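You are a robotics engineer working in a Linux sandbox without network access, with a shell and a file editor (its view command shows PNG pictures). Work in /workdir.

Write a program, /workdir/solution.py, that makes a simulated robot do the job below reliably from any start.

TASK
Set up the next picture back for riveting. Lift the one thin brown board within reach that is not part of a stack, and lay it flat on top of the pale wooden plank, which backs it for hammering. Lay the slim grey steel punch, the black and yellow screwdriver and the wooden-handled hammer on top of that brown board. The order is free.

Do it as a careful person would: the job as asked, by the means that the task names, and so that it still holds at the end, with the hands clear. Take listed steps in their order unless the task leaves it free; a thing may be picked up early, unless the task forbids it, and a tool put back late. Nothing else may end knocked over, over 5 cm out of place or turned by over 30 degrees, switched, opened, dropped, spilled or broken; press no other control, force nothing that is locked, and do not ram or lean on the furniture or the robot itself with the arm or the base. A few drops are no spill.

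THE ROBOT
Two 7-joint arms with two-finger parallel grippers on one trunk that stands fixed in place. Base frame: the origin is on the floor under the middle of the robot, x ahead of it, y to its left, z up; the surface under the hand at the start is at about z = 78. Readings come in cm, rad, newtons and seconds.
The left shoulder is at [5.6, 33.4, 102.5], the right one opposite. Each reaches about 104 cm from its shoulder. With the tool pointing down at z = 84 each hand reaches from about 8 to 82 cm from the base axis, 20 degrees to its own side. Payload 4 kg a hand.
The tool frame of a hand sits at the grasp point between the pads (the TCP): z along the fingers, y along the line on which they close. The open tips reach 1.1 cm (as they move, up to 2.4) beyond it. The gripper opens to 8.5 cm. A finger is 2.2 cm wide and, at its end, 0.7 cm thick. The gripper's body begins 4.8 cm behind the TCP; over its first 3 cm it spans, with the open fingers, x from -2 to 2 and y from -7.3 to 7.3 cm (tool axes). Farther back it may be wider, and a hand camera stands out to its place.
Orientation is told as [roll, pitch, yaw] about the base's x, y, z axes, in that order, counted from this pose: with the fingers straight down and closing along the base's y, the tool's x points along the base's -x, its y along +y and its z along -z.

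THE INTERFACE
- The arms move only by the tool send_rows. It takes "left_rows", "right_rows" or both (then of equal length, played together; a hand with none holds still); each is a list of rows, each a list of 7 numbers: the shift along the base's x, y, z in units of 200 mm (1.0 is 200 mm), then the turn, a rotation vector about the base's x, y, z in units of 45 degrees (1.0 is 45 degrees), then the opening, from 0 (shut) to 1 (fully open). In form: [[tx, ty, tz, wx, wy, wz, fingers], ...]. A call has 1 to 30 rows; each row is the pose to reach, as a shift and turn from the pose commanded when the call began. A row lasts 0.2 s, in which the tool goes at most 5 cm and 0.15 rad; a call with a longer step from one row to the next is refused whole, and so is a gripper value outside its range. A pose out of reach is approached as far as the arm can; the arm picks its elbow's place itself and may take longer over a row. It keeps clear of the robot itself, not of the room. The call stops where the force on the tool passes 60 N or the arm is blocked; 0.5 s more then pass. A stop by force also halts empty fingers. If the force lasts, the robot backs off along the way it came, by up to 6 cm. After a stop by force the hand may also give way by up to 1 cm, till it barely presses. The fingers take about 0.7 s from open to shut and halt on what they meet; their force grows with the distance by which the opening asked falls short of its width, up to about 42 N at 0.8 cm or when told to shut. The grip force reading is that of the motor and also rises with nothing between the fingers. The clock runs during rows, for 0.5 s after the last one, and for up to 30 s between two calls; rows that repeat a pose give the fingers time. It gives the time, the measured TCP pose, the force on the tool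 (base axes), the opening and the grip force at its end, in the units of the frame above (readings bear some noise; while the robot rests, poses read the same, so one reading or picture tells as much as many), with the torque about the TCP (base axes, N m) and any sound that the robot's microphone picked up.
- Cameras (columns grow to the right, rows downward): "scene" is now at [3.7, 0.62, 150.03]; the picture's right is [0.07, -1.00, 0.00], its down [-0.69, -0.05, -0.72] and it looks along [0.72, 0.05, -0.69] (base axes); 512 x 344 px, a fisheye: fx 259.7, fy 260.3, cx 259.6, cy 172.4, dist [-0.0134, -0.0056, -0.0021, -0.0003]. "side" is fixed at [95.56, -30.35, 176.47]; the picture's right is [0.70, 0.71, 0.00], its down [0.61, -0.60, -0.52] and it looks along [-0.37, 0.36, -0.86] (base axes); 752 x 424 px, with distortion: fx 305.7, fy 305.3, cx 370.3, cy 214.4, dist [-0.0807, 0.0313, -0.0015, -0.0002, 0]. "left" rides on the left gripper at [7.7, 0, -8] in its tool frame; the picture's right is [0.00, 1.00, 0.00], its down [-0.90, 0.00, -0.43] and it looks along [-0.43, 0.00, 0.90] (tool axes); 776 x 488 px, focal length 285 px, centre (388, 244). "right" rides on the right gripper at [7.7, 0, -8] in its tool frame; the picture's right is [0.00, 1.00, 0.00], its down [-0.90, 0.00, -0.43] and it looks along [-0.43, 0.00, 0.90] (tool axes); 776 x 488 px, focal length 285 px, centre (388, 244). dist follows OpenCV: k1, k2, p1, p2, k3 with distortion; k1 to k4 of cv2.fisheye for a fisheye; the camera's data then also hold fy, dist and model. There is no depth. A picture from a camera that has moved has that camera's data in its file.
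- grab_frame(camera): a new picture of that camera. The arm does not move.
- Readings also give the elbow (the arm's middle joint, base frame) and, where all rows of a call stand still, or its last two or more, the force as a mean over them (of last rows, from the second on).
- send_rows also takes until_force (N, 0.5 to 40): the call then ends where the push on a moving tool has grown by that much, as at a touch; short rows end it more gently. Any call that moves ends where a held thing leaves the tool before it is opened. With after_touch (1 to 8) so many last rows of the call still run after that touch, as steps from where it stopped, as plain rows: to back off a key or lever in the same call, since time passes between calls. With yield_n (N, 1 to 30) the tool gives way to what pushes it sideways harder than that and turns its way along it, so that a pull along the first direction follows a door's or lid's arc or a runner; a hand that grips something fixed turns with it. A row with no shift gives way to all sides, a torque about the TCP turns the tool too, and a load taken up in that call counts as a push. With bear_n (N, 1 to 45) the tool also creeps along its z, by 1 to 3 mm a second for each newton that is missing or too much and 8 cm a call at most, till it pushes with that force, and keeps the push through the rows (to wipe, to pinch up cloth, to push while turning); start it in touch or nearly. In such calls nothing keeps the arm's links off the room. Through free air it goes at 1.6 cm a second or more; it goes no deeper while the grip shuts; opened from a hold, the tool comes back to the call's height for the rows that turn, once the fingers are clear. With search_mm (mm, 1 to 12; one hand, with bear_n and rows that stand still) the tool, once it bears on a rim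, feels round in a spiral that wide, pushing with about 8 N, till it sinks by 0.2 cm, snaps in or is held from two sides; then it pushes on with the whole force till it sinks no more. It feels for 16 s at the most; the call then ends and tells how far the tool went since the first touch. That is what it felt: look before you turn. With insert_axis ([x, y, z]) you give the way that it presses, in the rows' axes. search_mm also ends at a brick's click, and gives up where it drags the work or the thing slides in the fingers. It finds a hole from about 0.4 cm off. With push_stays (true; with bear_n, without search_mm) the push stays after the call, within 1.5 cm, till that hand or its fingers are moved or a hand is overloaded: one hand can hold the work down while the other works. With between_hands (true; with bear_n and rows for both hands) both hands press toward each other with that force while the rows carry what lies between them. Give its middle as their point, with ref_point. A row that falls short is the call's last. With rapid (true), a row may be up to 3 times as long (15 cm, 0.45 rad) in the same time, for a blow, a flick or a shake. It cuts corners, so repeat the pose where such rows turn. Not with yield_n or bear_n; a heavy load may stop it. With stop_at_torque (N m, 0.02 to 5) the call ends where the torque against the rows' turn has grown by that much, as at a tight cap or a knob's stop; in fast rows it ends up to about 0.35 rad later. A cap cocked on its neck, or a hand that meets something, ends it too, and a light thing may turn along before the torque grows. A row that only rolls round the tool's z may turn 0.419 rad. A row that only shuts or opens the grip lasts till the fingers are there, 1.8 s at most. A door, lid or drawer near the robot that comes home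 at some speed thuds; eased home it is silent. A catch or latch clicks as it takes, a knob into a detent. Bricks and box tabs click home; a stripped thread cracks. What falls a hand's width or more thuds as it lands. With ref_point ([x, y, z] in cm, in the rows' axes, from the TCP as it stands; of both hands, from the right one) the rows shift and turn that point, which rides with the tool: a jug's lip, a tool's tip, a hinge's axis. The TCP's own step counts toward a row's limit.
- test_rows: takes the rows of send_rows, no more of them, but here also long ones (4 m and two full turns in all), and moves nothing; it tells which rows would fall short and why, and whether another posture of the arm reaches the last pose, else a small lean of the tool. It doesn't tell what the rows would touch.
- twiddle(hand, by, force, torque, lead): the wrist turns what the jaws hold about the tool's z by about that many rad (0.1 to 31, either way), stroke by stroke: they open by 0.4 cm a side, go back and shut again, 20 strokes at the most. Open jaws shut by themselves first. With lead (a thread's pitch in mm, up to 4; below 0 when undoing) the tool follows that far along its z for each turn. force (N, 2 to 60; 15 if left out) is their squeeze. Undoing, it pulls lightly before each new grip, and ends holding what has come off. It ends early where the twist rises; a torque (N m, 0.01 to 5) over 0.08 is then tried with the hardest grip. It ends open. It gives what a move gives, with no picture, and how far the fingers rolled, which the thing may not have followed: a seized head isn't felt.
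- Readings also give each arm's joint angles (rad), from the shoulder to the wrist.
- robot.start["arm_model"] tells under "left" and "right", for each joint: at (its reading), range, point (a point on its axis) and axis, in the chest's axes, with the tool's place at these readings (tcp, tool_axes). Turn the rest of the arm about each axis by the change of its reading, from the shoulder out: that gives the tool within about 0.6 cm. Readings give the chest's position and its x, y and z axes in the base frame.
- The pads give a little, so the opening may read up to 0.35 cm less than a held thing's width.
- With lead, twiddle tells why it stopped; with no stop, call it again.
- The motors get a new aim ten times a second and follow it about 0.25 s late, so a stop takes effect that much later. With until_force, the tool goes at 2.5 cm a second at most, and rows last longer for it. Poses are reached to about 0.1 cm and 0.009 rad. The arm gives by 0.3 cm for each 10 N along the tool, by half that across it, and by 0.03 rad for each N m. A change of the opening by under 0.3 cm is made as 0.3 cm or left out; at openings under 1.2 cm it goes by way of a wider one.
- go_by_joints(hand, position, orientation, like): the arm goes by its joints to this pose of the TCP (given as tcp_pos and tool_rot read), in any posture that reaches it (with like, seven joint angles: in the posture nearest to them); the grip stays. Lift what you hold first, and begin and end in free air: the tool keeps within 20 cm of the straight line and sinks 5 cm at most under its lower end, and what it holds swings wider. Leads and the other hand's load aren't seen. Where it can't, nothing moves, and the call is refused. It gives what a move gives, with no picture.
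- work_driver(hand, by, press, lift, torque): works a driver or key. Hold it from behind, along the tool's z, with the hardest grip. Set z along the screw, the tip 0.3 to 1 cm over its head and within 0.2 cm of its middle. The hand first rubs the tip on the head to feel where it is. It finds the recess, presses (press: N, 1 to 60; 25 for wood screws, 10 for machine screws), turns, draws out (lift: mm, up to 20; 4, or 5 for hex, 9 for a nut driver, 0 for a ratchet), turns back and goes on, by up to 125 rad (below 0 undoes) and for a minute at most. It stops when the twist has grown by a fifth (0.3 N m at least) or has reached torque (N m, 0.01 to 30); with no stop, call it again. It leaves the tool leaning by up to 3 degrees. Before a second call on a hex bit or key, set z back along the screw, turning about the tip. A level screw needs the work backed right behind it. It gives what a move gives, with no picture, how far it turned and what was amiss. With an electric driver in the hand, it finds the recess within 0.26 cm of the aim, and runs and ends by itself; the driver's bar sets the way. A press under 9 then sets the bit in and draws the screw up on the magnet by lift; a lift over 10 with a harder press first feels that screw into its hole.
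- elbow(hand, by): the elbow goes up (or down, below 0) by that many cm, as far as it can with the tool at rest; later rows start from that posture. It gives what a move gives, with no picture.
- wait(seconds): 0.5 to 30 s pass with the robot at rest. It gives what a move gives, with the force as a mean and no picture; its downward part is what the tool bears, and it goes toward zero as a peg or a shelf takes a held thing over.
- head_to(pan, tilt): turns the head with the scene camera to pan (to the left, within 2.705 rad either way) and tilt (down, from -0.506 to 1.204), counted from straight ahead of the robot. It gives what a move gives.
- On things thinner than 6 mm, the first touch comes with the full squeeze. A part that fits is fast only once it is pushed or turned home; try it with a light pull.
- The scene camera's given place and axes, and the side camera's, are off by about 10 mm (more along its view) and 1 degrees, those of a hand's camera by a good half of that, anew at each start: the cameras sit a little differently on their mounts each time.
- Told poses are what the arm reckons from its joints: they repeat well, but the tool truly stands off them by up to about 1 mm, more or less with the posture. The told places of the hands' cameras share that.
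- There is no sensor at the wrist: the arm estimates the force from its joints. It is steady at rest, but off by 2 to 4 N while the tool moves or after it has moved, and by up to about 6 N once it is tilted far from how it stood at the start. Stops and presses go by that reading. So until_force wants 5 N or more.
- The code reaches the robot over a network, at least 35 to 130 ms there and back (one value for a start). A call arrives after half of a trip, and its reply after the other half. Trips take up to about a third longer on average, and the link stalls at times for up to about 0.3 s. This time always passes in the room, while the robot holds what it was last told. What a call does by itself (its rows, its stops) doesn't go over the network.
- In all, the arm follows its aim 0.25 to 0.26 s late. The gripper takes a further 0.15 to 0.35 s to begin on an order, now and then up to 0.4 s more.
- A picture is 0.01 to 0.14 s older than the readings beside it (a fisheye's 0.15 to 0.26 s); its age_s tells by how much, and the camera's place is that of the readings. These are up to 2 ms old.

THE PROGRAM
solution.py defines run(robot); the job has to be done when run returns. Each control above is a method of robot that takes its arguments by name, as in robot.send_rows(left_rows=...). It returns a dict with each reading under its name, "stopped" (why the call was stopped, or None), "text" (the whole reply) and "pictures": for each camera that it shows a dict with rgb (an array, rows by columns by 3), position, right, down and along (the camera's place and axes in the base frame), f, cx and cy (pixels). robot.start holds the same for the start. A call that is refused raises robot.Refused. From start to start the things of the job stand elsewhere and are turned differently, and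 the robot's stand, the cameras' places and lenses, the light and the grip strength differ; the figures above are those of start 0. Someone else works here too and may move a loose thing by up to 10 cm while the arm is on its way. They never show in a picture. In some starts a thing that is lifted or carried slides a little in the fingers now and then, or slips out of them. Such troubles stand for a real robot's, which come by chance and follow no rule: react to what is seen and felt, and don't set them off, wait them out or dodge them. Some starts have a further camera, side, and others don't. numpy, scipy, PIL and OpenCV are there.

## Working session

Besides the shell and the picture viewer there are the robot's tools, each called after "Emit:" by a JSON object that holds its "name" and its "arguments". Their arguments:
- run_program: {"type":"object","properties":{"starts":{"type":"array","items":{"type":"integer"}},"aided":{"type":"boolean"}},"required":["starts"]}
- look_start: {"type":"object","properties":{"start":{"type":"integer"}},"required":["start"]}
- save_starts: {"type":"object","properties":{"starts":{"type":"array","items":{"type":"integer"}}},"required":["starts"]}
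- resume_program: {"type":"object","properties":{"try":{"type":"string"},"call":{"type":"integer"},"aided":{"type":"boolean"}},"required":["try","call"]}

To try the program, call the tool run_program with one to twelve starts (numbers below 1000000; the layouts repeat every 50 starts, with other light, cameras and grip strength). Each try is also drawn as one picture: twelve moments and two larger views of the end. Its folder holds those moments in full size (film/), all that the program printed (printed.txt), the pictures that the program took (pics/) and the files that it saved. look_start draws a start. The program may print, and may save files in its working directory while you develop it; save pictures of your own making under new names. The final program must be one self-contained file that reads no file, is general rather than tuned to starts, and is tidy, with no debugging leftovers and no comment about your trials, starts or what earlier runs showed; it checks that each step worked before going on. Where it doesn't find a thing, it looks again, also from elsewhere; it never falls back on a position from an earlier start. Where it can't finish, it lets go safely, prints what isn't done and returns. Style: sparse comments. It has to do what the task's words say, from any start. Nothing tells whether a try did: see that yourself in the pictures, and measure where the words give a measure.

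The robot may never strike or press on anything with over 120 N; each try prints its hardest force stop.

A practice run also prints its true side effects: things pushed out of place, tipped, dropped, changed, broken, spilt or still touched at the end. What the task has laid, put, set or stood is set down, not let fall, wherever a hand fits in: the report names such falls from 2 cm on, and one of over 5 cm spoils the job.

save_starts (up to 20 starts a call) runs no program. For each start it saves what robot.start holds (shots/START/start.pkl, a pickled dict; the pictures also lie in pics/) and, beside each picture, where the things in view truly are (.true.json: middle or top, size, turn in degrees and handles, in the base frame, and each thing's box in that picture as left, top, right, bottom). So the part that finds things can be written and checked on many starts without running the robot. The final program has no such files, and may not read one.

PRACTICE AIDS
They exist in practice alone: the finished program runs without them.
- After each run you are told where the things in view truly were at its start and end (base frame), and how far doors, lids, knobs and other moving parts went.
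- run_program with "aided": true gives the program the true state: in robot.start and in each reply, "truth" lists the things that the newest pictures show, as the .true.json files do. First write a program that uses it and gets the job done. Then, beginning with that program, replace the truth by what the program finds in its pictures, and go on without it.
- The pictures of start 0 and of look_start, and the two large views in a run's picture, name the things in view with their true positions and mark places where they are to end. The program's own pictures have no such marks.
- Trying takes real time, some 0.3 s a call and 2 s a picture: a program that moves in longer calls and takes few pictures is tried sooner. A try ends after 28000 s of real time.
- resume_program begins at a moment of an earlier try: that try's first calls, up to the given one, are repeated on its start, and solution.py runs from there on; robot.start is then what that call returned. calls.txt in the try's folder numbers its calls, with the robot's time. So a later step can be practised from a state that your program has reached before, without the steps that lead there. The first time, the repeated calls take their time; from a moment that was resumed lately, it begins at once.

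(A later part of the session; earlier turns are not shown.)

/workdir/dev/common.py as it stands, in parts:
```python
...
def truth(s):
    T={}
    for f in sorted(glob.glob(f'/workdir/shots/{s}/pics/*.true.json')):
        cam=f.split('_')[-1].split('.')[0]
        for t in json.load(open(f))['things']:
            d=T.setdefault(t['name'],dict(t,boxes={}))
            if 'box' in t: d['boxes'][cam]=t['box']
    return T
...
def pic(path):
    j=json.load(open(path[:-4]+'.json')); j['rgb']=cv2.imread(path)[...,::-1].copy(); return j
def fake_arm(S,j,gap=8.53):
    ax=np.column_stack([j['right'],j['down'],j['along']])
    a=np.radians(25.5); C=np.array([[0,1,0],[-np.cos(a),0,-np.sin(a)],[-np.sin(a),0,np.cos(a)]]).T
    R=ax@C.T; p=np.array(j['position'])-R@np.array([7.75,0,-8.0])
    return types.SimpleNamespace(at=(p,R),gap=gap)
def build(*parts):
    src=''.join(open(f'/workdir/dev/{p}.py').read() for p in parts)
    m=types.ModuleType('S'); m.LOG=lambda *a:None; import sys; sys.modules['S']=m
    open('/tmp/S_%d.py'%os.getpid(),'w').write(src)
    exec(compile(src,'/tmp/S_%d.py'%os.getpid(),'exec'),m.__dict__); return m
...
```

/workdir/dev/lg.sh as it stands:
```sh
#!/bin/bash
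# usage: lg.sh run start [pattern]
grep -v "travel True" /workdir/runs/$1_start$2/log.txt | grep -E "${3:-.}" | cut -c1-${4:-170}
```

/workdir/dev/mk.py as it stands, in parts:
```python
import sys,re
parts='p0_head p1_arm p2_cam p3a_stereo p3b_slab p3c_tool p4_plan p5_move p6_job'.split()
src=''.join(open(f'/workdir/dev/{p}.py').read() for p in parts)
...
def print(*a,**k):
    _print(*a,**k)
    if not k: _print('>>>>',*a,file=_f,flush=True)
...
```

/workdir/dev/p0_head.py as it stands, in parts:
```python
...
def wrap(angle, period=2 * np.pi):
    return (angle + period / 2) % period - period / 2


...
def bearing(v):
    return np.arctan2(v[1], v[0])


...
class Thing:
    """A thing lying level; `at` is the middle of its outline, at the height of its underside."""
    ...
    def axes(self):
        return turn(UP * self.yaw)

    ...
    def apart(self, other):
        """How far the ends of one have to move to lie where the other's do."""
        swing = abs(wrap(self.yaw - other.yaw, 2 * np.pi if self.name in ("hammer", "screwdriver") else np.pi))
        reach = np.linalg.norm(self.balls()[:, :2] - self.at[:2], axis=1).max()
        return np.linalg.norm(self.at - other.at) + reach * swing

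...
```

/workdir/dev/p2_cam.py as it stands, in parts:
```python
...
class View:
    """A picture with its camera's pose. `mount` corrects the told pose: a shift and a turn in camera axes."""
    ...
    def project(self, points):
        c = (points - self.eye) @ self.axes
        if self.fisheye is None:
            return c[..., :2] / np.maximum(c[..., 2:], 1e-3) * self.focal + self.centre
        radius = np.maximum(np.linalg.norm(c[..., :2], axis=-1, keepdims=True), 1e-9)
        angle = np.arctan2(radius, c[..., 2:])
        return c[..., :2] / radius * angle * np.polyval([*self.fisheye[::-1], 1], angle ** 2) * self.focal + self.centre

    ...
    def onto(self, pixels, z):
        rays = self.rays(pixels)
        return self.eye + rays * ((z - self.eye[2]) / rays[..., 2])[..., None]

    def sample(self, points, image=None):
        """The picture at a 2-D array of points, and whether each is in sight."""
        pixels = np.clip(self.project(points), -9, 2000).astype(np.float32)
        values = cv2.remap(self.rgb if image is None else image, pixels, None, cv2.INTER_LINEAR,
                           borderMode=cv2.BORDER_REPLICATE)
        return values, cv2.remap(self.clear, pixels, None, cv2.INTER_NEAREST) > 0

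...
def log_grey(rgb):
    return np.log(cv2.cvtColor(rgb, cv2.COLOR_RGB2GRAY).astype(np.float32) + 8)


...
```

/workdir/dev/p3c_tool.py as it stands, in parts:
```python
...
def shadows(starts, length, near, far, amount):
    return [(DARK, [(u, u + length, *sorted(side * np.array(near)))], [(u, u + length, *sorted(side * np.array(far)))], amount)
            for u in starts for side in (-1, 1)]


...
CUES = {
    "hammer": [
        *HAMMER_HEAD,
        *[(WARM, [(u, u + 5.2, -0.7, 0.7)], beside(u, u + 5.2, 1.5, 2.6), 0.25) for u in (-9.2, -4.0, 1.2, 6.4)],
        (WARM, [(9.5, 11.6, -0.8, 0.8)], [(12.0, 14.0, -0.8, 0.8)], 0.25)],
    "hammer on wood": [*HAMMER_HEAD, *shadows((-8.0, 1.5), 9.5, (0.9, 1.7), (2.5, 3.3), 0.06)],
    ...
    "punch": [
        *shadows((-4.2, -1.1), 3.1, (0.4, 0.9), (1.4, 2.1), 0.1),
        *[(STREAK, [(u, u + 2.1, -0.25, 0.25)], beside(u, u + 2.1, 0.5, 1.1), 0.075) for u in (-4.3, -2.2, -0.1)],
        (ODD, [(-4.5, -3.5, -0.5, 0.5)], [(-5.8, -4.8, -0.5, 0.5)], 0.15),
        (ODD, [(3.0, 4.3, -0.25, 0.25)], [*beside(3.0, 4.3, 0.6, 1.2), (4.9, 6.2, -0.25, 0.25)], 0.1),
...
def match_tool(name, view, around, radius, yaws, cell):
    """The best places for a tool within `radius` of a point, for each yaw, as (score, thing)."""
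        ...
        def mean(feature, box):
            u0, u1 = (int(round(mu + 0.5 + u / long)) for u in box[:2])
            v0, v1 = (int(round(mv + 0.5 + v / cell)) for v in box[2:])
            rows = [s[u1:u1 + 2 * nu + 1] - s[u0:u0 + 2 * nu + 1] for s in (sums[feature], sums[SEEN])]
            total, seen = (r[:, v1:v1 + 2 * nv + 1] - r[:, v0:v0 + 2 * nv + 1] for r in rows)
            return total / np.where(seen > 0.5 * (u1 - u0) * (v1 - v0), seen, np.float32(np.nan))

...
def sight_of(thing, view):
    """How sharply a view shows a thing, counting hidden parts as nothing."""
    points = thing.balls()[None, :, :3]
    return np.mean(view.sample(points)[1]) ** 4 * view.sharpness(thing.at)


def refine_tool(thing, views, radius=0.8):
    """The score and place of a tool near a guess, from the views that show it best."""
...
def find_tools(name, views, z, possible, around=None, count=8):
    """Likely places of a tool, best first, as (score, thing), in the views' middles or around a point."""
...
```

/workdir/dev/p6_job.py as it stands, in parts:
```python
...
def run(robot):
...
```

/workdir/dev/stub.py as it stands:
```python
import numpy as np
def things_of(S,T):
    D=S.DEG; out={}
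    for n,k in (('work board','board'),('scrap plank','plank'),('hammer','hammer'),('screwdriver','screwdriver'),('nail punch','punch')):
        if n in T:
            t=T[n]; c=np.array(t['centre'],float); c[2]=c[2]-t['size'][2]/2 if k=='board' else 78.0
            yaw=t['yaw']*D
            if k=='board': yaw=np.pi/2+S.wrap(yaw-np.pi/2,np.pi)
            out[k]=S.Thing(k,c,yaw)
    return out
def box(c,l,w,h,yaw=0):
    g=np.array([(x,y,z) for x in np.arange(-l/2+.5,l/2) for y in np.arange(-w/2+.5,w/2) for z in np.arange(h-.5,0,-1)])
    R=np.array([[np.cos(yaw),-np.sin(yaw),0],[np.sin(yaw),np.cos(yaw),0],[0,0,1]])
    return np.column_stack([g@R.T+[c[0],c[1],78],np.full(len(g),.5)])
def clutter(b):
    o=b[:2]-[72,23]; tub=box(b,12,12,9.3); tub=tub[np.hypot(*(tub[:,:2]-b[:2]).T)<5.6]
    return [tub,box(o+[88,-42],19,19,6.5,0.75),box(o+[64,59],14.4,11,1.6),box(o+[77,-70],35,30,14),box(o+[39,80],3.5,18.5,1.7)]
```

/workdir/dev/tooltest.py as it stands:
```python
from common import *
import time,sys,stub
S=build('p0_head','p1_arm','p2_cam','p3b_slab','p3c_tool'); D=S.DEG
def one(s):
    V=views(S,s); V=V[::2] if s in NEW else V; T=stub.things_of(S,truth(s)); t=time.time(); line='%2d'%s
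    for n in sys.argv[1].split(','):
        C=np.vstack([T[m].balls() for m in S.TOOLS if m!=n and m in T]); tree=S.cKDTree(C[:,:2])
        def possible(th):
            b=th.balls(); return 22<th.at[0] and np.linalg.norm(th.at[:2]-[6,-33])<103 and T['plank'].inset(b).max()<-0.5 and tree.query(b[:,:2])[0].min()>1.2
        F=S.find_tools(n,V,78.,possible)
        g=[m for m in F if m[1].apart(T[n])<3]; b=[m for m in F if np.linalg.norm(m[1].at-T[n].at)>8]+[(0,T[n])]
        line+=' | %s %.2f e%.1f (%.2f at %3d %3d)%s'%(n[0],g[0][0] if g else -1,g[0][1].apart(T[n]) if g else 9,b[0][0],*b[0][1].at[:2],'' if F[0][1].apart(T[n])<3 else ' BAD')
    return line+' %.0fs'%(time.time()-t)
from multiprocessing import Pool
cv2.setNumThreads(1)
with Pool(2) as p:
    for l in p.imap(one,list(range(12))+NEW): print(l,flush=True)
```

Emit:
{"name": "run_program", "arguments": {"starts": [0,2,13,14,19,24]}}

```text
start 0: the program ran to its end; ended at 351 s after 247 calls; force stops 0; side effects: none; picture: runs/011_start0/film.png
truly, at the start (base frame, cm): work board middle [72.0, 23.0, 87.4], turned -90.0 degrees; scrap plank middle [45.1, 11.8, 78.6], turned -9.0 degrees; nail punch middle [36.6, -4.6, 78.5], turned -24.0 degrees; screwdriver middle [96.5, -7.0, 78.9], turned 71.0 degrees; hammer middle [57.2, -15.7, 79.2], turned 109.0 degrees; paint brush middle [39.0, 80.0, 78.8], turned -82.0 degrees; picture hanger middle [71.3, 0.7, 78.1], turned -150.0 degrees; glue bottle middle [39.0, 96.0, 86.7], turned -80.0 degrees; ink pad middle [64.0, 59.0, 78.8], turned -90.0 degrees
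truly, at the end (base frame, cm): work board middle [44.9, 12.3, 79.3], turned -53.0 degrees; scrap plank middle [45.1, 11.8, 78.6], turned -9.0 degrees; nail punch middle [46.3, 13.1, 80.0], turned 127.0 degrees; screwdriver middle [49.9, 15.8, 80.3], turned 127.0 degrees; hammer middle [41.5, 9.0, 80.7], turned -53.0 degrees; lid middle [72.0, 23.0, 86.8], turned -90.0 degrees; picture hanger middle [71.3, 0.7, 78.1], turned -150.0 degrees; picture hanger ring middle [72.1, -0.7, 78.1], turned to -2.9 degrees (shut 0.0, open 100.0); hand cleaner tub middle [72.0, 23.0, 82.5], turned -90.0 degrees; paint brush middle [39.0, 80.0, 78.8], turned -82.0 degrees
truly, parts that move: picture hanger ring turns from 0 (shut) to 100 (open) degrees: -2.9 at the start, -2.9 to 26.7 on the way, -2.9 at the end; picture hanger ring turns from 0 (shut) to 100 (open) degrees: 26.7 at the start, 26.7 to 26.7 on the way, 26.7 at the end; picture hanger ring turns from 0 (shut) to 100 (open) degrees: -6.9 at the start, -6.9 to -6.9 on the way, -6.9 at the end; picture hanger ring turns from 0 (shut) to 100 (open) degrees: 29.5 at the start, 29.5 to 29.5 on the way, 29.5 at the end; picture hanger ring turns from 0 (shut) to 100 (open) degrees: 5.9 at the start, 5.9 to 5.9 on the way, 5.9 at the end; picture hanger ring turns from 0 (shut) to 100 (open) degrees: -2.9 at the start, -2.9 to -2.9 on the way, -2.9 at the end; picture hanger ring turns from 0 (shut) to 100 (open) degrees: 26.6 at the start, 26.6 to 26.6 on the way, 26.6 at the end
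Trying again: the hammer did not come along.
Trying again: the hammer did not come along.
The board and the three tools are in place.

start 2: the program ran to its end; ended at 312 s after 204 calls; force stops 0; side effects: none; picture: runs/011_start2/film.png
truly, at the start (base frame, cm): work board middle [77.0, 23.0, 87.4], turned -90.0 degrees; scrap plank middle [48.7, 28.6, 78.6], turned -108.0 degrees; nail punch middle [60.1, -37.0, 78.5], turned 137.0 degrees; screwdriver middle [97.1, -11.7, 78.9], turned 96.0 degrees; hammer middle [74.4, -13.5, 79.2], turned -129.0 degrees; hand cleaner tub middle [77.0, 23.0, 82.5], turned -90.0 degrees
truly, at the end (base frame, cm): work board middle [48.6, 28.8, 79.3], turned -101.0 degrees; scrap plank middle [48.7, 28.6, 78.6], turned -108.0 degrees; nail punch middle [49.7, 24.4, 80.0], turned -101.0 degrees; screwdriver middle [54.3, 28.7, 80.3], turned -105.0 degrees; hammer middle [44.1, 29.7, 80.7], turned -100.0 degrees; lid middle [77.0, 23.0, 86.8], turned -90.0 degrees; paint brush middle [44.0, 80.0, 78.8], turned -82.0 degrees; hand cleaner tub middle [77.0, 23.0, 82.5], turned -90.0 degrees
truly, parts that move: picture hanger ring turns from 0 (shut) to 100 (open) degrees: -2.9 at the start, -2.9 to -2.9 on the way, -2.9 at the end; picture hanger ring turns from 0 (shut) to 100 (open) degrees: -2.9 at the start, -2.9 to -2.9 on the way, -2.9 at the end; picture hanger ring turns from 0 (shut) to 100 (open) degrees: 26.7 at the start, 26.7 to 26.7 on the way, 26.7 at the end; picture hanger ring turns from 0 (shut) to 100 (open) degrees: 5.9 at the start, 5.9 to 5.9 on the way, 5.9 at the end; picture hanger ring turns from 0 (shut) to 100 (open) degrees: 29.5 at the start, 29.5 to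 29.5 on the way, 29.5 at the end; picture hanger ring turns from 0 (shut) to 100 (open) degrees: 10.4 at the start, 10.4 to 10.4 on the way, 10.4 at the end; picture hanger ring turns from 0 (shut) to 100 (open) degrees: -6.9 at the start, -6.9 to -6.9 on the way, -6.9 at the end; picture hanger ring turns from 0 (shut) to 100 (open) degrees: 26.6 at the start, 26.6 to 26.6 on the way, 26.6 at the end
Trying again: the hammer did not come along.
The board and the three tools are in place.

start 13: the program ran to its end; ended at 601 s after 472 calls; force stops 0; side effects: none; picture: runs/011_start13/film.png
truly, at the start (base frame, cm): work board middle [72.0, 23.0, 87.4], turned -90.0 degrees; scrap plank middle [41.7, 29.7, 78.6], turned -69.0 degrees; nail punch middle [61.1, -10.7, 78.5], turned -25.0 degrees; screwdriver middle [57.1, -24.0, 78.9], turned 132.0 degrees; hammer middle [90.3, 0.8, 79.2], turned -15.0 degrees; paint brush middle [39.0, 80.0, 78.8], turned -82.0 degrees; picture hanger middle [71.3, 0.7, 78.1], turned -150.0 degrees; glue bottle middle [39.0, 96.0, 86.7], turned -80.0 degrees
truly, at the end (base frame, cm): work board middle [41.6, 29.7, 79.3], turned -70.0 degrees; scrap plank middle [41.7, 29.7, 78.6], turned -69.0 degrees; nail punch middle [61.1, -10.7, 78.5], turned -25.0 degrees; screwdriver middle [47.5, 32.1, 80.3], turned 110.0 degrees; hammer middle [37.1, 27.8, 80.7], turned 109.0 degrees; lid middle [72.0, 23.0, 86.8], turned -90.0 degrees; hand cleaner tub middle [72.0, 23.0, 82.5], turned -90.0 degrees; paint brush middle [39.0, 80.0, 78.8], turned -82.0 degrees
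truly, parts that move: picture hanger ring turns from 0 (shut) to 100 (open) degrees: -2.9 at the start, -2.9 to -2.9 on the way, -2.9 at the end; picture hanger ring turns from 0 (shut) to 100 (open) degrees: 26.7 at the start, 26.7 to 26.7 on the way, 26.7 at the end; picture hanger ring turns from 0 (shut) to 100 (open) degrees: -6.9 at the start, -6.9 to -6.9 on the way, -6.9 at the end; picture hanger ring turns from 0 (shut) to 100 (open) degrees: 5.9 at the start, 5.9 to 5.9 on the way, 5.9 at the end; picture hanger ring turns from 0 (shut) to 100 (open) degrees: 29.5 at the start, 29.5 to 29.5 on the way, 29.5 at the end; picture hanger ring turns from 0 (shut) to 100 (open) degrees: -2.9 at the start, -2.9 to -2.9 on the way, -2.9 at the end; picture hanger ring turns from 0 (shut) to 100 (open) degrees: 26.6 at the start, 26.6 to 26.6 on the way, 26.6 at the end; picture hanger ring turns from 0 (shut) to 100 (open) degrees: 10.4 at the start, 10.4 to 10.4 on the way, 10.4 at the end
Trying again: the hammer is no longer between the fingers.
Trying again: found no way to move the punch.
Trying again: found no way to move the punch.
Trying again: found no way to move the punch.
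Trying again: found no way to move the punch.
Trying again: found no way to move the punch.
Trying again: found no way to move the punch.
Trying again: found no way to move the punch.
Trying again: found no way to move the punch.
Leaving it for now: the punch could not be moved.
Trying again: the punch is not where it seemed to be.
Trying again: found no way to move the punch.
Trying again: found no way to move the punch.
Trying again: found no way to move the punch.
Trying again: found no way to move the punch.
Trying again: found no way to move the punch.
Trying again: found no way to move the punch.
Trying again: found no way to move the punch.
Leaving it for now: the punch could not be moved.
Trying again: the punch is not where it seemed to be.
Trying again: found no way to move the punch.
Trying again: found no way to move the punch.
Trying again: found no way to move the punch.
Trying again: found no way to move the punch.
Trying again: found no way to move the punch.
Trying again: found no way to move the punch.
Trying again: found no way to move the punch.
Leaving it for now: the punch could not be moved.
Not done: punch.

start 14: the program ran to its end; ended at 273 s after 191 calls; force stops 0; side effects: none; picture: runs/011_start14/film.png
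truly, at the start (base frame, cm): work board middle [72.0, 18.0, 87.4], turned -90.0 degrees; scrap plank middle [43.8, 21.4, 78.6], turned 17.0 degrees; nail punch middle [42.5, -7.5, 78.5], turned 162.0 degrees; screwdriver middle [95.4, -19.1, 78.9], turned 2.0 degrees; hammer middle [75.7, 4.8, 79.2], turned -173.0 degrees; ink pad middle [64.0, 54.0, 78.8], turned -90.0 degrees; hand cleaner tub middle [72.0, 18.0, 82.5], turned -90.0 degrees; picture hanger ring middle [72.1, -5.7, 78.1], turned to -2.9 degrees (shut 0.0, open 100.0); picture hanger middle [71.3, -4.3, 78.1], turned -150.0 degrees; tile shard middle [79.1, 45.3, 77.5], turned -90.0 degrees; mortar lump middle [79.7, 52.4, 78.3], turned -90.0 degrees; mortar lump middle [84.5, 45.9, 77.8], turned -90.0 degrees
truly, at the end (base frame, cm): work board middle [43.8, 21.4, 79.3], turned -73.0 degrees; scrap plank middle [43.8, 21.4, 78.6], turned 17.0 degrees; nail punch middle [45.4, 22.1, 80.0], turned 107.0 degrees; screwdriver middle [49.3, 23.2, 80.4], turned 109.0 degrees; hammer middle [39.4, 19.9, 80.7], turned -73.0 degrees; lid middle [72.0, 18.0, 86.8], turned -90.0 degrees; hand cleaner tub middle [72.0, 18.0, 82.5], turned -90.0 degrees; paint brush middle [39.0, 75.0, 78.8], turned -82.0 degrees; glue bottle middle [39.0, 91.0, 86.7], turned -80.0 degrees
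truly, parts that move: picture hanger ring turns from 0 (shut) to 100 (open) degrees: -2.9 at the start, -2.9 to -2.9 on the way, -2.9 at the end; picture hanger ring turns from 0 (shut) to 100 (open) degrees: 26.7 at the start, 26.7 to 26.7 on the way, 26.7 at the end; picture hanger ring turns from 0 (shut) to 100 (open) degrees: 29.5 at the start, 29.5 to 29.5 on the way, 29.5 at the end; picture hanger ring turns from 0 (shut) to 100 (open) degrees: 5.9 at the start, 5.9 to 5.9 on the way, 5.9 at the end; picture hanger ring turns from 0 (shut) to 100 (open) degrees: -6.9 at the start, -6.9 to -6.9 on the way, -6.9 at the end; picture hanger ring turns from 0 (shut) to 100 (open) degrees: -2.9 at the start, -2.9 to -2.9 on the way, -2.9 at the end; picture hanger ring turns from 0 (shut) to 100 (open) degrees: 26.6 at the start, 26.6 to 26.6 on the way, 26.6 at the end; picture hanger ring turns from 0 (shut) to 100 (open) degrees: 18.8 at the start, 18.8 to 18.8 on the way, 18.8 at the end
The board and the three tools are in place.

start 19: the program ran to its end; ended at 328 s after 213 calls; force stops 0; side effects: none; picture: runs/011_start19/film.png
truly, at the start (base frame, cm): work board middle [72.0, 23.0, 87.4], turned -90.0 degrees; scrap plank middle [41.1, 33.9, 78.6], turned 162.0 degrees; nail punch middle [36.4, -10.2, 78.5], turned 35.0 degrees; screwdriver middle [97.0, -21.4, 78.9], turned 40.0 degrees; hammer middle [85.8, 3.3, 79.2], turned 83.0 degrees; hand cleaner tub middle [72.0, 23.0, 82.5], turned -90.0 degrees; picture hanger middle [71.3, 0.7, 78.1], turned -150.0 degrees
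truly, at the end (base frame, cm): work board middle [40.8, 34.5, 79.3], turned -58.0 degrees; scrap plank middle [41.1, 33.9, 78.6], turned 162.0 degrees; nail punch middle [46.0, 29.9, 80.0], turned -59.0 degrees; screwdriver middle [47.3, 35.3, 80.3], turned 122.0 degrees; hammer middle [35.9, 33.3, 80.7], turned 121.0 degrees; lid middle [72.0, 23.0, 86.8], turned -90.0 degrees; hand cleaner tub middle [72.0, 23.0, 82.5], turned -90.0 degrees; paint brush middle [39.0, 80.0, 78.8], turned -82.0 degrees
truly, parts that move: picture hanger ring turns from 0 (shut) to 100 (open) degrees: -2.9 at the start, -2.9 to -2.9 on the way, -2.9 at the end; picture hanger ring turns from 0 (shut) to 100 (open) degrees: 26.7 at the start, 26.6 to 26.7 on the way, 26.6 at the end; picture hanger ring turns from 0 (shut) to 100 (open) degrees: -6.9 at the start, -6.9 to -6.6 on the way, -6.6 at the end; picture hanger ring turns from 0 (shut) to 100 (open) degrees: 29.5 at the start, 29.5 to 29.6 on the way, 29.6 at the end; picture hanger ring turns from 0 (shut) to 100 (open) degrees: 5.9 at the start, 5.9 to 5.9 on the way, 5.9 at the end; picture hanger ring turns from 0 (shut) to 100 (open) degrees: -2.9 at the start, -2.9 to -2.9 on the way, -2.9 at the end; picture hanger ring turns from 0 (shut) to 100 (open) degrees: 26.6 at the start, 26.6 to 26.6 on the way, 26.6 at the end; picture hanger ring turns from 0 (shut) to 100 (open) degrees: 18.8 at the start, 18.8 to 18.8 on the way, 18.8 at the end
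Trying again: the hand was stopped on its way: stopped in row 22 (right hand): the held thing left the tool; the commanded pose is now the measured one.
The board and the three tools are in place.

start 24: the program ran to its end; ended at 313 s after 197 calls; force stops 0; side effects: none; picture: runs/011_start24/film.png
truly, at the start (base frame, cm): work board middle [67.0, 23.0, 87.4], turned -90.0 degrees; scrap plank middle [35.0, 37.6, 78.6], turned -65.0 degrees; nail punch middle [46.1, -18.9, 78.5], turned -97.0 degrees; screwdriver middle [86.3, -21.2, 78.9], turned 141.0 degrees; hammer middle [76.3, -0.1, 79.2], turned -88.0 degrees; hand cleaner tub middle [67.0, 23.0, 82.5], turned -90.0 degrees; picture hanger middle [66.3, 0.7, 78.1], turned -150.0 degrees; ink pad middle [59.0, 59.0, 78.8], turned -90.0 degrees
truly, at the end (base frame, cm): work board middle [36.3, 38.4, 79.3], turned -64.0 degrees; scrap plank middle [35.0, 37.6, 78.6], turned -65.0 degrees; nail punch middle [40.8, 31.9, 80.0], turned 117.0 degrees; screwdriver middle [43.7, 34.8, 80.3], turned -66.0 degrees; hammer middle [32.0, 35.8, 80.7], turned -66.0 degrees; paint brush middle [34.0, 80.0, 78.8], turned -82.0 degrees; lid middle [67.0, 23.0, 86.8], turned -90.0 degrees; hand cleaner tub middle [67.0, 23.0, 82.5], turned -90.0 degrees; glue bottle middle [34.0, 96.0, 86.7], turned -80.0 degrees
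truly, parts that move: picture hanger ring turns from 0 (shut) to 100 (open) degrees: -2.9 at the start, -2.9 to -2.9 on the way, -2.9 at the end; picture hanger ring turns from 0 (shut) to 100 (open) degrees: 26.7 at the start, 26.6 to 26.7 on the way, 26.6 at the end; picture hanger ring turns from 0 (shut) to 100 (open) degrees: -6.9 at the start, -6.9 to -6.6 on the way, -6.6 at the end; picture hanger ring turns from 0 (shut) to 100 (open) degrees: 29.5 at the start, 29.5 to 29.6 on the way, 29.6 at the end; picture hanger ring turns from 0 (shut) to 100 (open) degrees: 5.9 at the start, 5.9 to 5.9 on the way, 5.9 at the end; picture hanger ring turns from 0 (shut) to 100 (open) degrees: -2.9 at the start, -2.9 to -2.9 on the way, -2.9 at the end; picture hanger ring turns from 0 (shut) to 100 (open) degrees: 26.6 at the start, 26.6 to 26.6 on the way, 26.6 at the end; picture hanger ring turns from 0 (shut) to 100 (open) degrees: 18.8 at the start, 18.8 to 18.8 on the way, 18.8 at the end
The board and the three tools are in place.
```

```bash
cd /workdir/dev && ./lg.sh 011 0 'hammer|>>>|low|rise|board costs|laying' 150 | sed -n '3,26p'; echo; ./lg.sh 011 2 'hammer|>>>' 150 | sed -n '2,12p'; echo; ./lg.sh 011 19 '.' 170 | grep -B5 -A6 '>>>> Trying'; echo;  ./lg.sh 011 13 'punch|low' 170 | head -8
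```

```text
  19 sightings hammer [(0.7, [57.4, -16.1, 78.0], 111), (0.51, [57.4, -16.5, 78.0], 294), (0.4, [68.3, -23.8, 78.0], 3)]
  22 plan hammer(57.4 -16.1 78.0 111) (pinch(-6.5 lean -12 face 0), 0, 5.8, hammer(49.4 -28.1 78.0 111))
  22 low 0.49 1.78
  22 rise 0.14
  22 holds hammer 2.04 [-1.2  0.4  0.8] [ 0.14 -0.16 -0.21]
  22 holds hammer 2.04 [ 0.6  1.2 -0.6] [-0.01  0.15 -0.06]
  22 holds hammer 2.04 [ 0.9 -0.2 -0.8] [ 0.32 -0.05  0.05]
  23 laying -10.0 board(45.0 11.8 79.2 128) [0.  0.  1.2]
  24 low 0.66 0.89
  24 rise 0.2
  25 sightings hammer [(0.54, [48.6, -27.5, 78.0], 111), (0.5, [48.0, -25.4, 78.0], 291), (0.49, [48.2, -24.9, 78.0], 114)]
  26 plan hammer(48.6 -27.5 78.0 111) (pinch(-6.5 lean 0 face 0), 0, 5.8, hammer(41.3 9.0 79.5 307))
  26 low 0.49 1.1
  26 rise 0.13
  26 holds hammer 2.08 [0.3 1.1 1. ] [ 0.03 -0.31 -0.14]
>>>> Trying again: the hammer did not come along.
  27 sightings hammer [(0.65, [48.1, -27.6, 78.0], 111), (0.51, [47.6, -24.9, 78.0], 288), (0.42, [45.2, -18.6, 78.0], 286)]
  27 plan hammer(48.1 -27.6 78.0 111) (pinch(-6.5 lean 0 face 0), 0, 5.8, hammer(41.3 9.0 79.5 307))
  27 low 0.51 0.98
  27 rise 0.15
  27 holds hammer 2.08 [1.1 1.7 1.9] [ 0.02 -0.21  0.01]
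>>>> Trying again: the hammer did not come along.
  28 sightings hammer [(0.56, [48.0, -26.4, 78.0], 100), (0.5, [47.2, -24.1, 78.0], 279), (0.45, [52.3, -10.2, 78.0], 40)]
  29 plan hammer(48.0 -26.4 78.0 100) (pinch(-6.5 lean 0 face 0), 0, 5.8, hammer(41.3 9.0 79.5 307))

  23 sightings hammer [(0.65, [73.6, -14.6, 78.0], 228), (0.43, [77.0, 0.7, 78.0], 110), (0.43, [77.8, 1.2, 78.0], 105)]
  23 plan hammer(73.6 -14.6 78.0 228) (pinch(-6.5 lean 24 face 180), 0, 5.8, hammer(44.0 29.5 79.5 259))
  23 holds hammer 2.11 [-2.1  0.7  1.5] [ 0.01 -0.28  0.02]
>>>> Trying again: the hammer did not come along.
  24 sightings hammer [(0.59, [73.9, -13.6, 78.0], 228), (0.44, [88.3, -7.7, 78.0], 357), (0.44, [78.0, 0.7, 78.0], 105)]
  24 plan hammer(73.9 -13.6 78.0 228) (pinch(-6.5 lean 24 face 180), 0, 5.8, hammer(44.0 29.5 79.5 259))
  24 holds hammer 2.08 [-1.4  0.2  0.8] [-0.07 -0.18 -0.17]
  24 holds hammer 2.08 [-1.9 -0.3 -2.7] [ 0.   -0.25  0.29]
  24 holds hammer 2.08 [-2.5 -0.5  1.7] [-0.48 -0.28 -0.06]
  26 sightings hammer [(0.78, [44.2, 30.0, 79.5], 261), (0.74, [43.4, 30.1, 79.5], 250), (0.6, [45.2, 39.4, 79.5], 158)]
>>>> The board and the three tools are in place.

  22 touch [ 92.65 -24.45  79.91] [ 1.3 -0.5  1.3] stopped in row 13 (right hand): the force on the tool changed by as much as was asked; the commanded pose now lies on t
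  22 rise 0.12
  22 holds screwdriver 1.68 [0.2 0.4 1.3] [-0.07 -0.15 -0.05]
  22 holds screwdriver 1.68 [ 0.9 -1.3 -0.9] [ 0.01 -0.06  0.16]
  22 travel False 10.6 5.0 [50.48 30.26 94.02] [-0.08  0.05 -0.84  0.    0.83 -0.05 -0.1 ] stopped in row 22 (right hand): the held thing left the tool; the commanded pos
>>>> Trying again: the hand was stopped on its way: stopped in row 22 (right hand): the held thing left the tool; the commanded pose is now the measured one.
  22 sightings screwdriver [(0.8, [44.8, 32.1, 79.5], 123), (0.49, [52.2, 43.9, 78.0], 135), (0.46, [53.0, 22.2, 79.5], 315)]
  23 sightings screwdriver [(0.79, [44.8, 32.1, 79.5], 123), (0.48, [51.9, 44.1, 78.0], 134), (0.45, [53.2, 22.3, 79.5], 316)]
  24 plan screwdriver(44.8 32.1 79.5 123) (pinch(-5.0 lean 45 face 0), 0, 5.5, screwdriver(47.5 35.3 79.5 122))
  24 low 0.78 0.12
  24 touch [48.07 27.09 81.67] [0.9 1.3 1.3] stopped in row 13 (right hand): the force on the tool changed by as much as was asked; the commanded pose now lies on the row
  24 rise 0.11

  19 sightings punch [(0.61, [85.2, 25.5, 78.0], 110), (0.56, [85.8, 21.0, 78.0], 274), (0.54, [86.2, 23.8, 78.0], 79)]
  23 low 0.72 0.3
  24 low 0.06 3.02
  25 low 0.57 0.41
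  26 sightings punch [(0.67, [85.2, 21.3, 78.0], 262), (0.67, [85.5, 23.4, 78.0], 87), (0.53, [92.4, 22.0, 78.0], 135)]
>>>> Trying again: found no way to move the punch.
  28 sightings punch [(0.7, [85.3, 21.4, 78.0], 262), (0.69, [85.6, 23.7, 78.0], 87), (0.5, [94.4, 20.7, 78.0], 344)]
>>>> Trying again: found no way to move the punch.
```

```bash
cd /workdir/dev && grep -n -i "left the\|stopped" ../runs/011_start0/calls.txt | head -8 | cut -c1-250; head -3 ../runs/011_start0/calls.txt | cut -c1-200; R=/workdir/runs; F=$(ls $R/011_start13/pics/*_right.png | sed -n '36p'); python - "$F" <<'EOF'
from common import *
import sys
S=build('p0_head','p1_arm','p2_cam')
j=pic(sys.argv[1]); v=S.View(j); print(sys.argv[1], v.project(np.array([85.3,21.4,78.5])))
cv2.imwrite('a.png',cv2.resize(j['rgb'][40:330,200:580,::-1],None,fx=2,fy=2))
EOF
```

```text
1 1.2 s head_to
2 3.5 s send_rows
3 4.5 s send_rows
/workdir/runs/011_start13/pics/214_right.png [424.22 174.27]
```

View /workdir/dev/a.png

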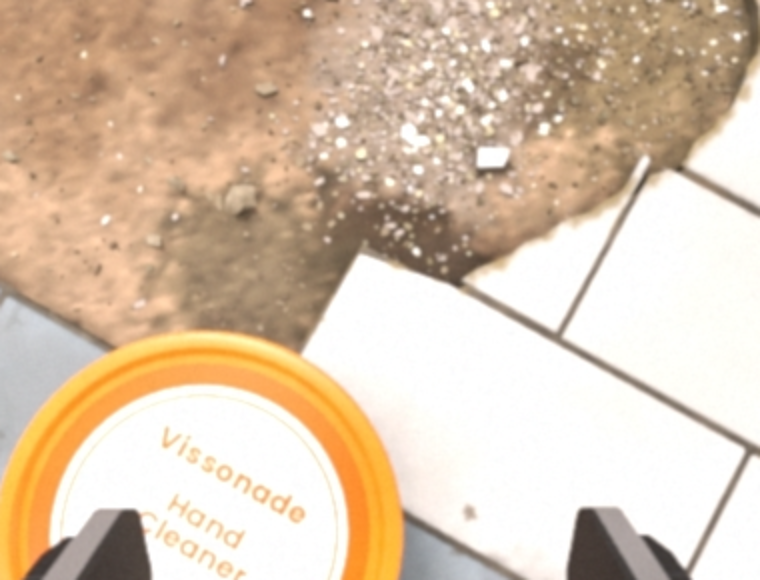

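```bash
cd /workdir/dev && cat >> common.py <<'EOF'
def runviews(S,run):
    import re
    m=re.search(r'mount \[(.*?)\]',open(f'/workdir/runs/{run}/log.txt').read()); mount=np.array(m.group(1).split(),float)/[1,1,1,57,57,57]
    fs=sorted((f for f in glob.glob(f'/workdir/runs/{run}/pics/*_right.png') if '/000_' not in f),key=lambda f:int(os.path.basename(f).split('_')[0]))
    V=[S.View(j,mount,fake_arm(S,j)) for j in map(pic,fs)]
    for v,f in zip(V,fs): v.name=os.path.basename(f)
    pairs=[(a,b) for a,b in zip(V,V[1:]) if abs(np.linalg.norm(a.eye-b.eye)-7)<0.3 and np.abs(a.axes-b.axes).max()<0.03]
    return V,pairs
EOF
python - <<'EOF'
s=open('p3c_tool.py').read()
s=s.replace('''        *shadows((-4.2, -1.1), 3.1, (0.4, 0.9), (1.4, 2.1), 0.1),
''','''        *shadows((-4.2, -1.1), 3.1, (0.4, 0.9), (1.4, 2.1), 0.1),
        *shadows((-4.2,), 6.2, (0.2, 0.55), (0.65, 1.1), 0.07),
''')
s+='''

def height_of(thing, a, b):
    """How far what lies at a thing's place stands up from the level that the thing would lie on."""
    balls = thing.balls()
    strip = balls[:, None, :3] + np.linspace(-1.3, 1.3, 21)[:, None] * thing.axes[:, 1] * balls[:, None, 3:]
    strip = cv2.resize(strip, None, fx=1, fy=5)
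    heights, pixels = np.arange(-1.0, 2.6, 0.1), a.project(strip)
    ribbed = lambda view, points: cv2.Sobel(log_grey(view.sample(points)[0]), -1, 1, 0)
    own = ribbed(a, strip)
    return heights[np.argmin([np.abs(own - ribbed(b, a.onto(pixels, thing.at[2] + h))).mean() for h in heights])]
'''
open('p3c_tool.py','w').write(s)
EOF
cat > closetest.py <<'EOF'
from common import *
import sys,stub
S=build('p0_head','p1_arm','p2_cam','p3a_stereo','p3b_slab','p3c_tool'); D=S.DEG
def one(run):
    s=int(run.split('start')[1])%50; T=stub.things_of(S,truth(s)); V,P=runviews(S,run); th=T['punch']; out=[]
    o=T['board'].at*[1,1,0]-[72,23,-78]
    for label,pt in (('true',th.at),('dirt',o+[85.3,22,0]),('pad',o+[60.5,53.5,0]),('joint',o+[41,-50,0]),('stain',o+[92,14.5,0])):
        for a,b in sorted(P,key=lambda p:-S.sight_of(S.replace(th,at=pt),p[0]))[:2]:
            F=S.find_tools('punch',[a,b],78.,lambda t:np.linalg.norm(t.at-pt)<4,pt,3)
            if F and F[0][0]>0.45 or label=='true':
                sc,t=F[0] if F else (0,th)
                out.append('%s %.2f h%.1f a%d px%.0f%s'%(label,sc,S.height_of(t,a,b),abs(S.wrap(S.bearing(b.eye-a.eye)-t.yaw,np.pi))/D,S.sight_of(t,a),' e%.1f'%t.apart(th) if label=='true' else ''))
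    return run[:3]+'/'+run[9:]+' '+' | '.join(out)
from multiprocessing import Pool
cv2.setNumThreads(1)
with Pool(2) as p:
    for l in p.imap(one,[os.path.basename(r) for a in sys.argv[1:] for r in sorted(glob.glob(f'/workdir/runs/{a}*'))]): print(l,flush=True)
EOF
python closetest.py 010 011; python tooltest.py punch | awk '{printf "%s  ", $0} NR%2==0{print ""}'
```

```text
010/2 true 0.70 h0.5 a74 px8 e1.1 | true 0.69 h0.5 a88 px7 e0.6 | dirt 0.66 h-0.2 a27 px7 | dirt 0.52 h-0.6 a62 px7 | pad 0.73 h0.8 a8 px5 | pad 0.45 h1.9 a84 px5 | stain 0.47 h0.1 a61 px1
010/4 true 0.60 h0.9 a27 px7 e0.3 | true 0.57 h0.8 a26 px6 e0.0 | dirt 0.66 h-0.5 a7 px7 | dirt 0.63 h-0.1 a66 px7
011/0 true 0.68 h0.7 a52 px11 e0.5 | true 0.73 h0.6 a74 px8 e0.3 | pad 0.70 h1.6 a8 px5
011/13 true 0.53 h0.6 a34 px10 e3.2 | true 0.60 h0.6 a14 px7 e0.2 | dirt 0.60 h-0.3 a39 px10 | dirt 0.61 h-0.3 a39 px10 | pad 0.56 h1.7 a44 px3 | pad 0.61 h1.6 a38 px6
011/14 true 0.65 h0.8 a30 px11 e1.3 | true 0.61 h0.6 a81 px7 e0.5 | dirt 0.62 h-0.5 a25 px8 | pad 0.73 h1.3 a3 px6 | joint 0.46 h-0.2 a62 px6
011/19 true 0.78 h0.8 a4 px11 e0.2 | true 0.69 h0.5 a45 px8 e0.6 | dirt 0.60 h-0.1 a55 px8 | pad 0.70 h1.1 a10 px5 | stain 0.46 h-0.0 a36 px8 | stain 0.46 h0.1 a67 px6
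011/2 true 0.76 h0.7 a28 px11 e0.2 | true 0.71 h0.5 a76 px8 e1.0 | dirt 0.49 h-0.3 a12 px6 | pad 0.52 h1.6 a89 px2 | pad 0.53 h1.5 a84 px4
011/24 true 0.58 h-0.0 a56 px11 e2.1 | true 0.52 h-0.2 a54 px7 e2.9 | dirt 0.63 h-0.5 a40 px8 | pad 0.70 h0.6 a3 px5
 0 | p 0.74 e0.4 (0.51 at  80 -55) 4s   1 | p 0.58 e0.4 (0.55 at  60  49) 4s  
 2 | p 0.73 e0.0 (0.52 at  65 -23) 4s   3 | p 0.47 e0.8 (0.45 at  29  -5) 4s  
 4 | p 0.57 e0.7 (0.60 at  57  52) BAD 4s   5 | p 0.69 e0.6 (0.57 at  55  49) 4s  
 6 | p 0.69 e0.2 (0.38 at  55  54) 4s   7 | p 0.61 e0.1 (0.60 at  60  54) 4s  
 8 | p 0.65 e1.0 (0.34 at  55  54) 4s   9 | p 0.69 e0.1 (0.28 at  89 -40) 4s  
10 | p 0.78 e0.2 (0.49 at  76 -34) 4s  11 | p 0.48 e0.7 (0.44 at  23 -46) 4s  
12 | p 0.73 e0.2 (0.67 at  61  53) 5s  13 | p 0.40 e0.6 (0.56 at  61  54) BAD 5s  
14 | p 0.66 e0.3 (0.59 at  57  56) 5s  18 | p 0.73 e0.4 (0.62 at  61  53) 5s  
19 | p 0.71 e0.3 (0.63 at  60  53) 5s  20 | p 0.58 e0.7 (0.56 at  61  51) 5s  
24 | p 0.59 e2.1 (0.69 at  56  53) BAD 5s  25 | p 0.67 e1.0 (0.61 at  61  53) 5s  
28 | p 0.72 e0.3 (0.65 at  60  54) 5s  32 | p 0.65 e0.8 (0.65 at  60  53) 5s  
35 | p 0.76 e0.6 (0.71 at  55  54) 5s  39 | p 0.67 e0.7 (0.66 at  60  53) 5s  
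```

```bash
cd /workdir/dev && python - <<'EOF'
s=open('p3c_tool.py').read()
s=s.replace('''        *shadows((-4.2,), 6.2, (0.2, 0.55), (0.65, 1.1), 0.07),
''','')
open('p3c_tool.py','w').write(s)
EOF
cat > dbg.py <<'EOF'
from common import *
import stub,sys
S=build('p0_head','p1_arm','p2_cam','p3b_slab','p3c_tool'); D=S.DEG
ims=[]
for run,n,at in [('011_start0','hammer',(48.6,-27.5,111)),('011_start2','hammer',None),('011_start14','hammer',None),('011_start24','hammer',None),('011_start19','hammer',None),('010_start4','hammer',None),('011_start19','screwdriver',None),('011_start14','screwdriver',None),('010_start4','screwdriver',None)]:
    V,P=runviews(S,run); th=stub.things_of(S,truth(int(run[9:])))[n]
    if at: th=S.Thing(n,np.array([*at[:2],78.]),at[2]*D)
    R=[(S.refine_tool(th,[p[0]],1.5),p) for p in sorted(P[9:],key=lambda p:-S.sight_of(th,p[0]))[:3]]
    (sc,t),p=max(R,key=lambda r:(r[0][0]>0.4)*S.sight_of(th,r[1][0])); v=p[0]
    C=S.CUES[n]; out=[]
    for c in C:
        S.CUES[n]=[c]; out.append(S.match_tool(n,v,t.at,0.01,[t.yaw],0.12)[0][0])
    S.CUES[n]=C
    print(run,'%.1f %.2f h%.1f'%(S.sight_of(th,v),sc,S.height_of(t,*p)),((t.at-th.at)@th.axes)[:2],round(S.wrap(t.yaw-th.yaw)/D),np.array(out))
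    a,b=np.meshgrid(np.arange(-16,16,0.08),np.arange(-6,6,0.08)); im=v.sample(th.at+np.stack([a,-b,0*a+1.3],-1)@th.axes.T)[0].copy()
    for u in (-10,-5,0,5,10): im[70:80,int((u+16)/0.08)]=(0,255,0)
    ims.append(im)
cv2.imwrite('a.png',np.vstack([np.hstack(ims[i:i+3]) for i in (0,3,6)])[...,::-1])
EOF
python dbg.py
```

```text
011_start0 11.1 0.54 h1.8 [ 0.3 -0. ] 0 [0.63 0.42 0.74 0.76 0.75 0.75 0.72 0.3 ]
011_start2 11.1 0.59 h2.1 [ 0.29 -0.26] -3 [0.71 0.78 0.3  0.77 0.79 0.8  0.8  0.77]
011_start14 10.7 0.71 h2.0 [-0.6  0. ] 0 [0.59 0.79 0.84 0.75 0.75 0.79 0.78 0.77]
011_start24 10.5 0.67 h2.0 [-0.3  -0.48] 0 [0.55 0.63 0.82 0.75 0.77 0.77 0.75 0.76]
011_start19 10.8 0.76 h1.7 [-0.29 -0.25] 2 [0.72 0.81 0.83 0.78 0.76 0.74 0.73 0.81]
010_start4 2.0 0.55 h1.7 [-0.29 -0.26] 3 [0.75 0.68 0.83 0.82 0.77 0.79 0.3  0.3 ]
011_start19 10.7 0.72 h1.1 [ 0.   -0.12] 0 [0.65 0.78 0.75 0.77 0.74 0.74 0.86 0.67]
011_start14 10.3 0.75 h1.3 [-0.04 -0.48] -4 [0.76 0.79 0.72 0.76 0.75 0.74 0.8  0.77]
010_start4 6.2 0.76 h1.1 [ 0.3 -0. ] 0 [0.78 0.77 0.72 0.79 0.74 0.75 0.79 0.82]
```

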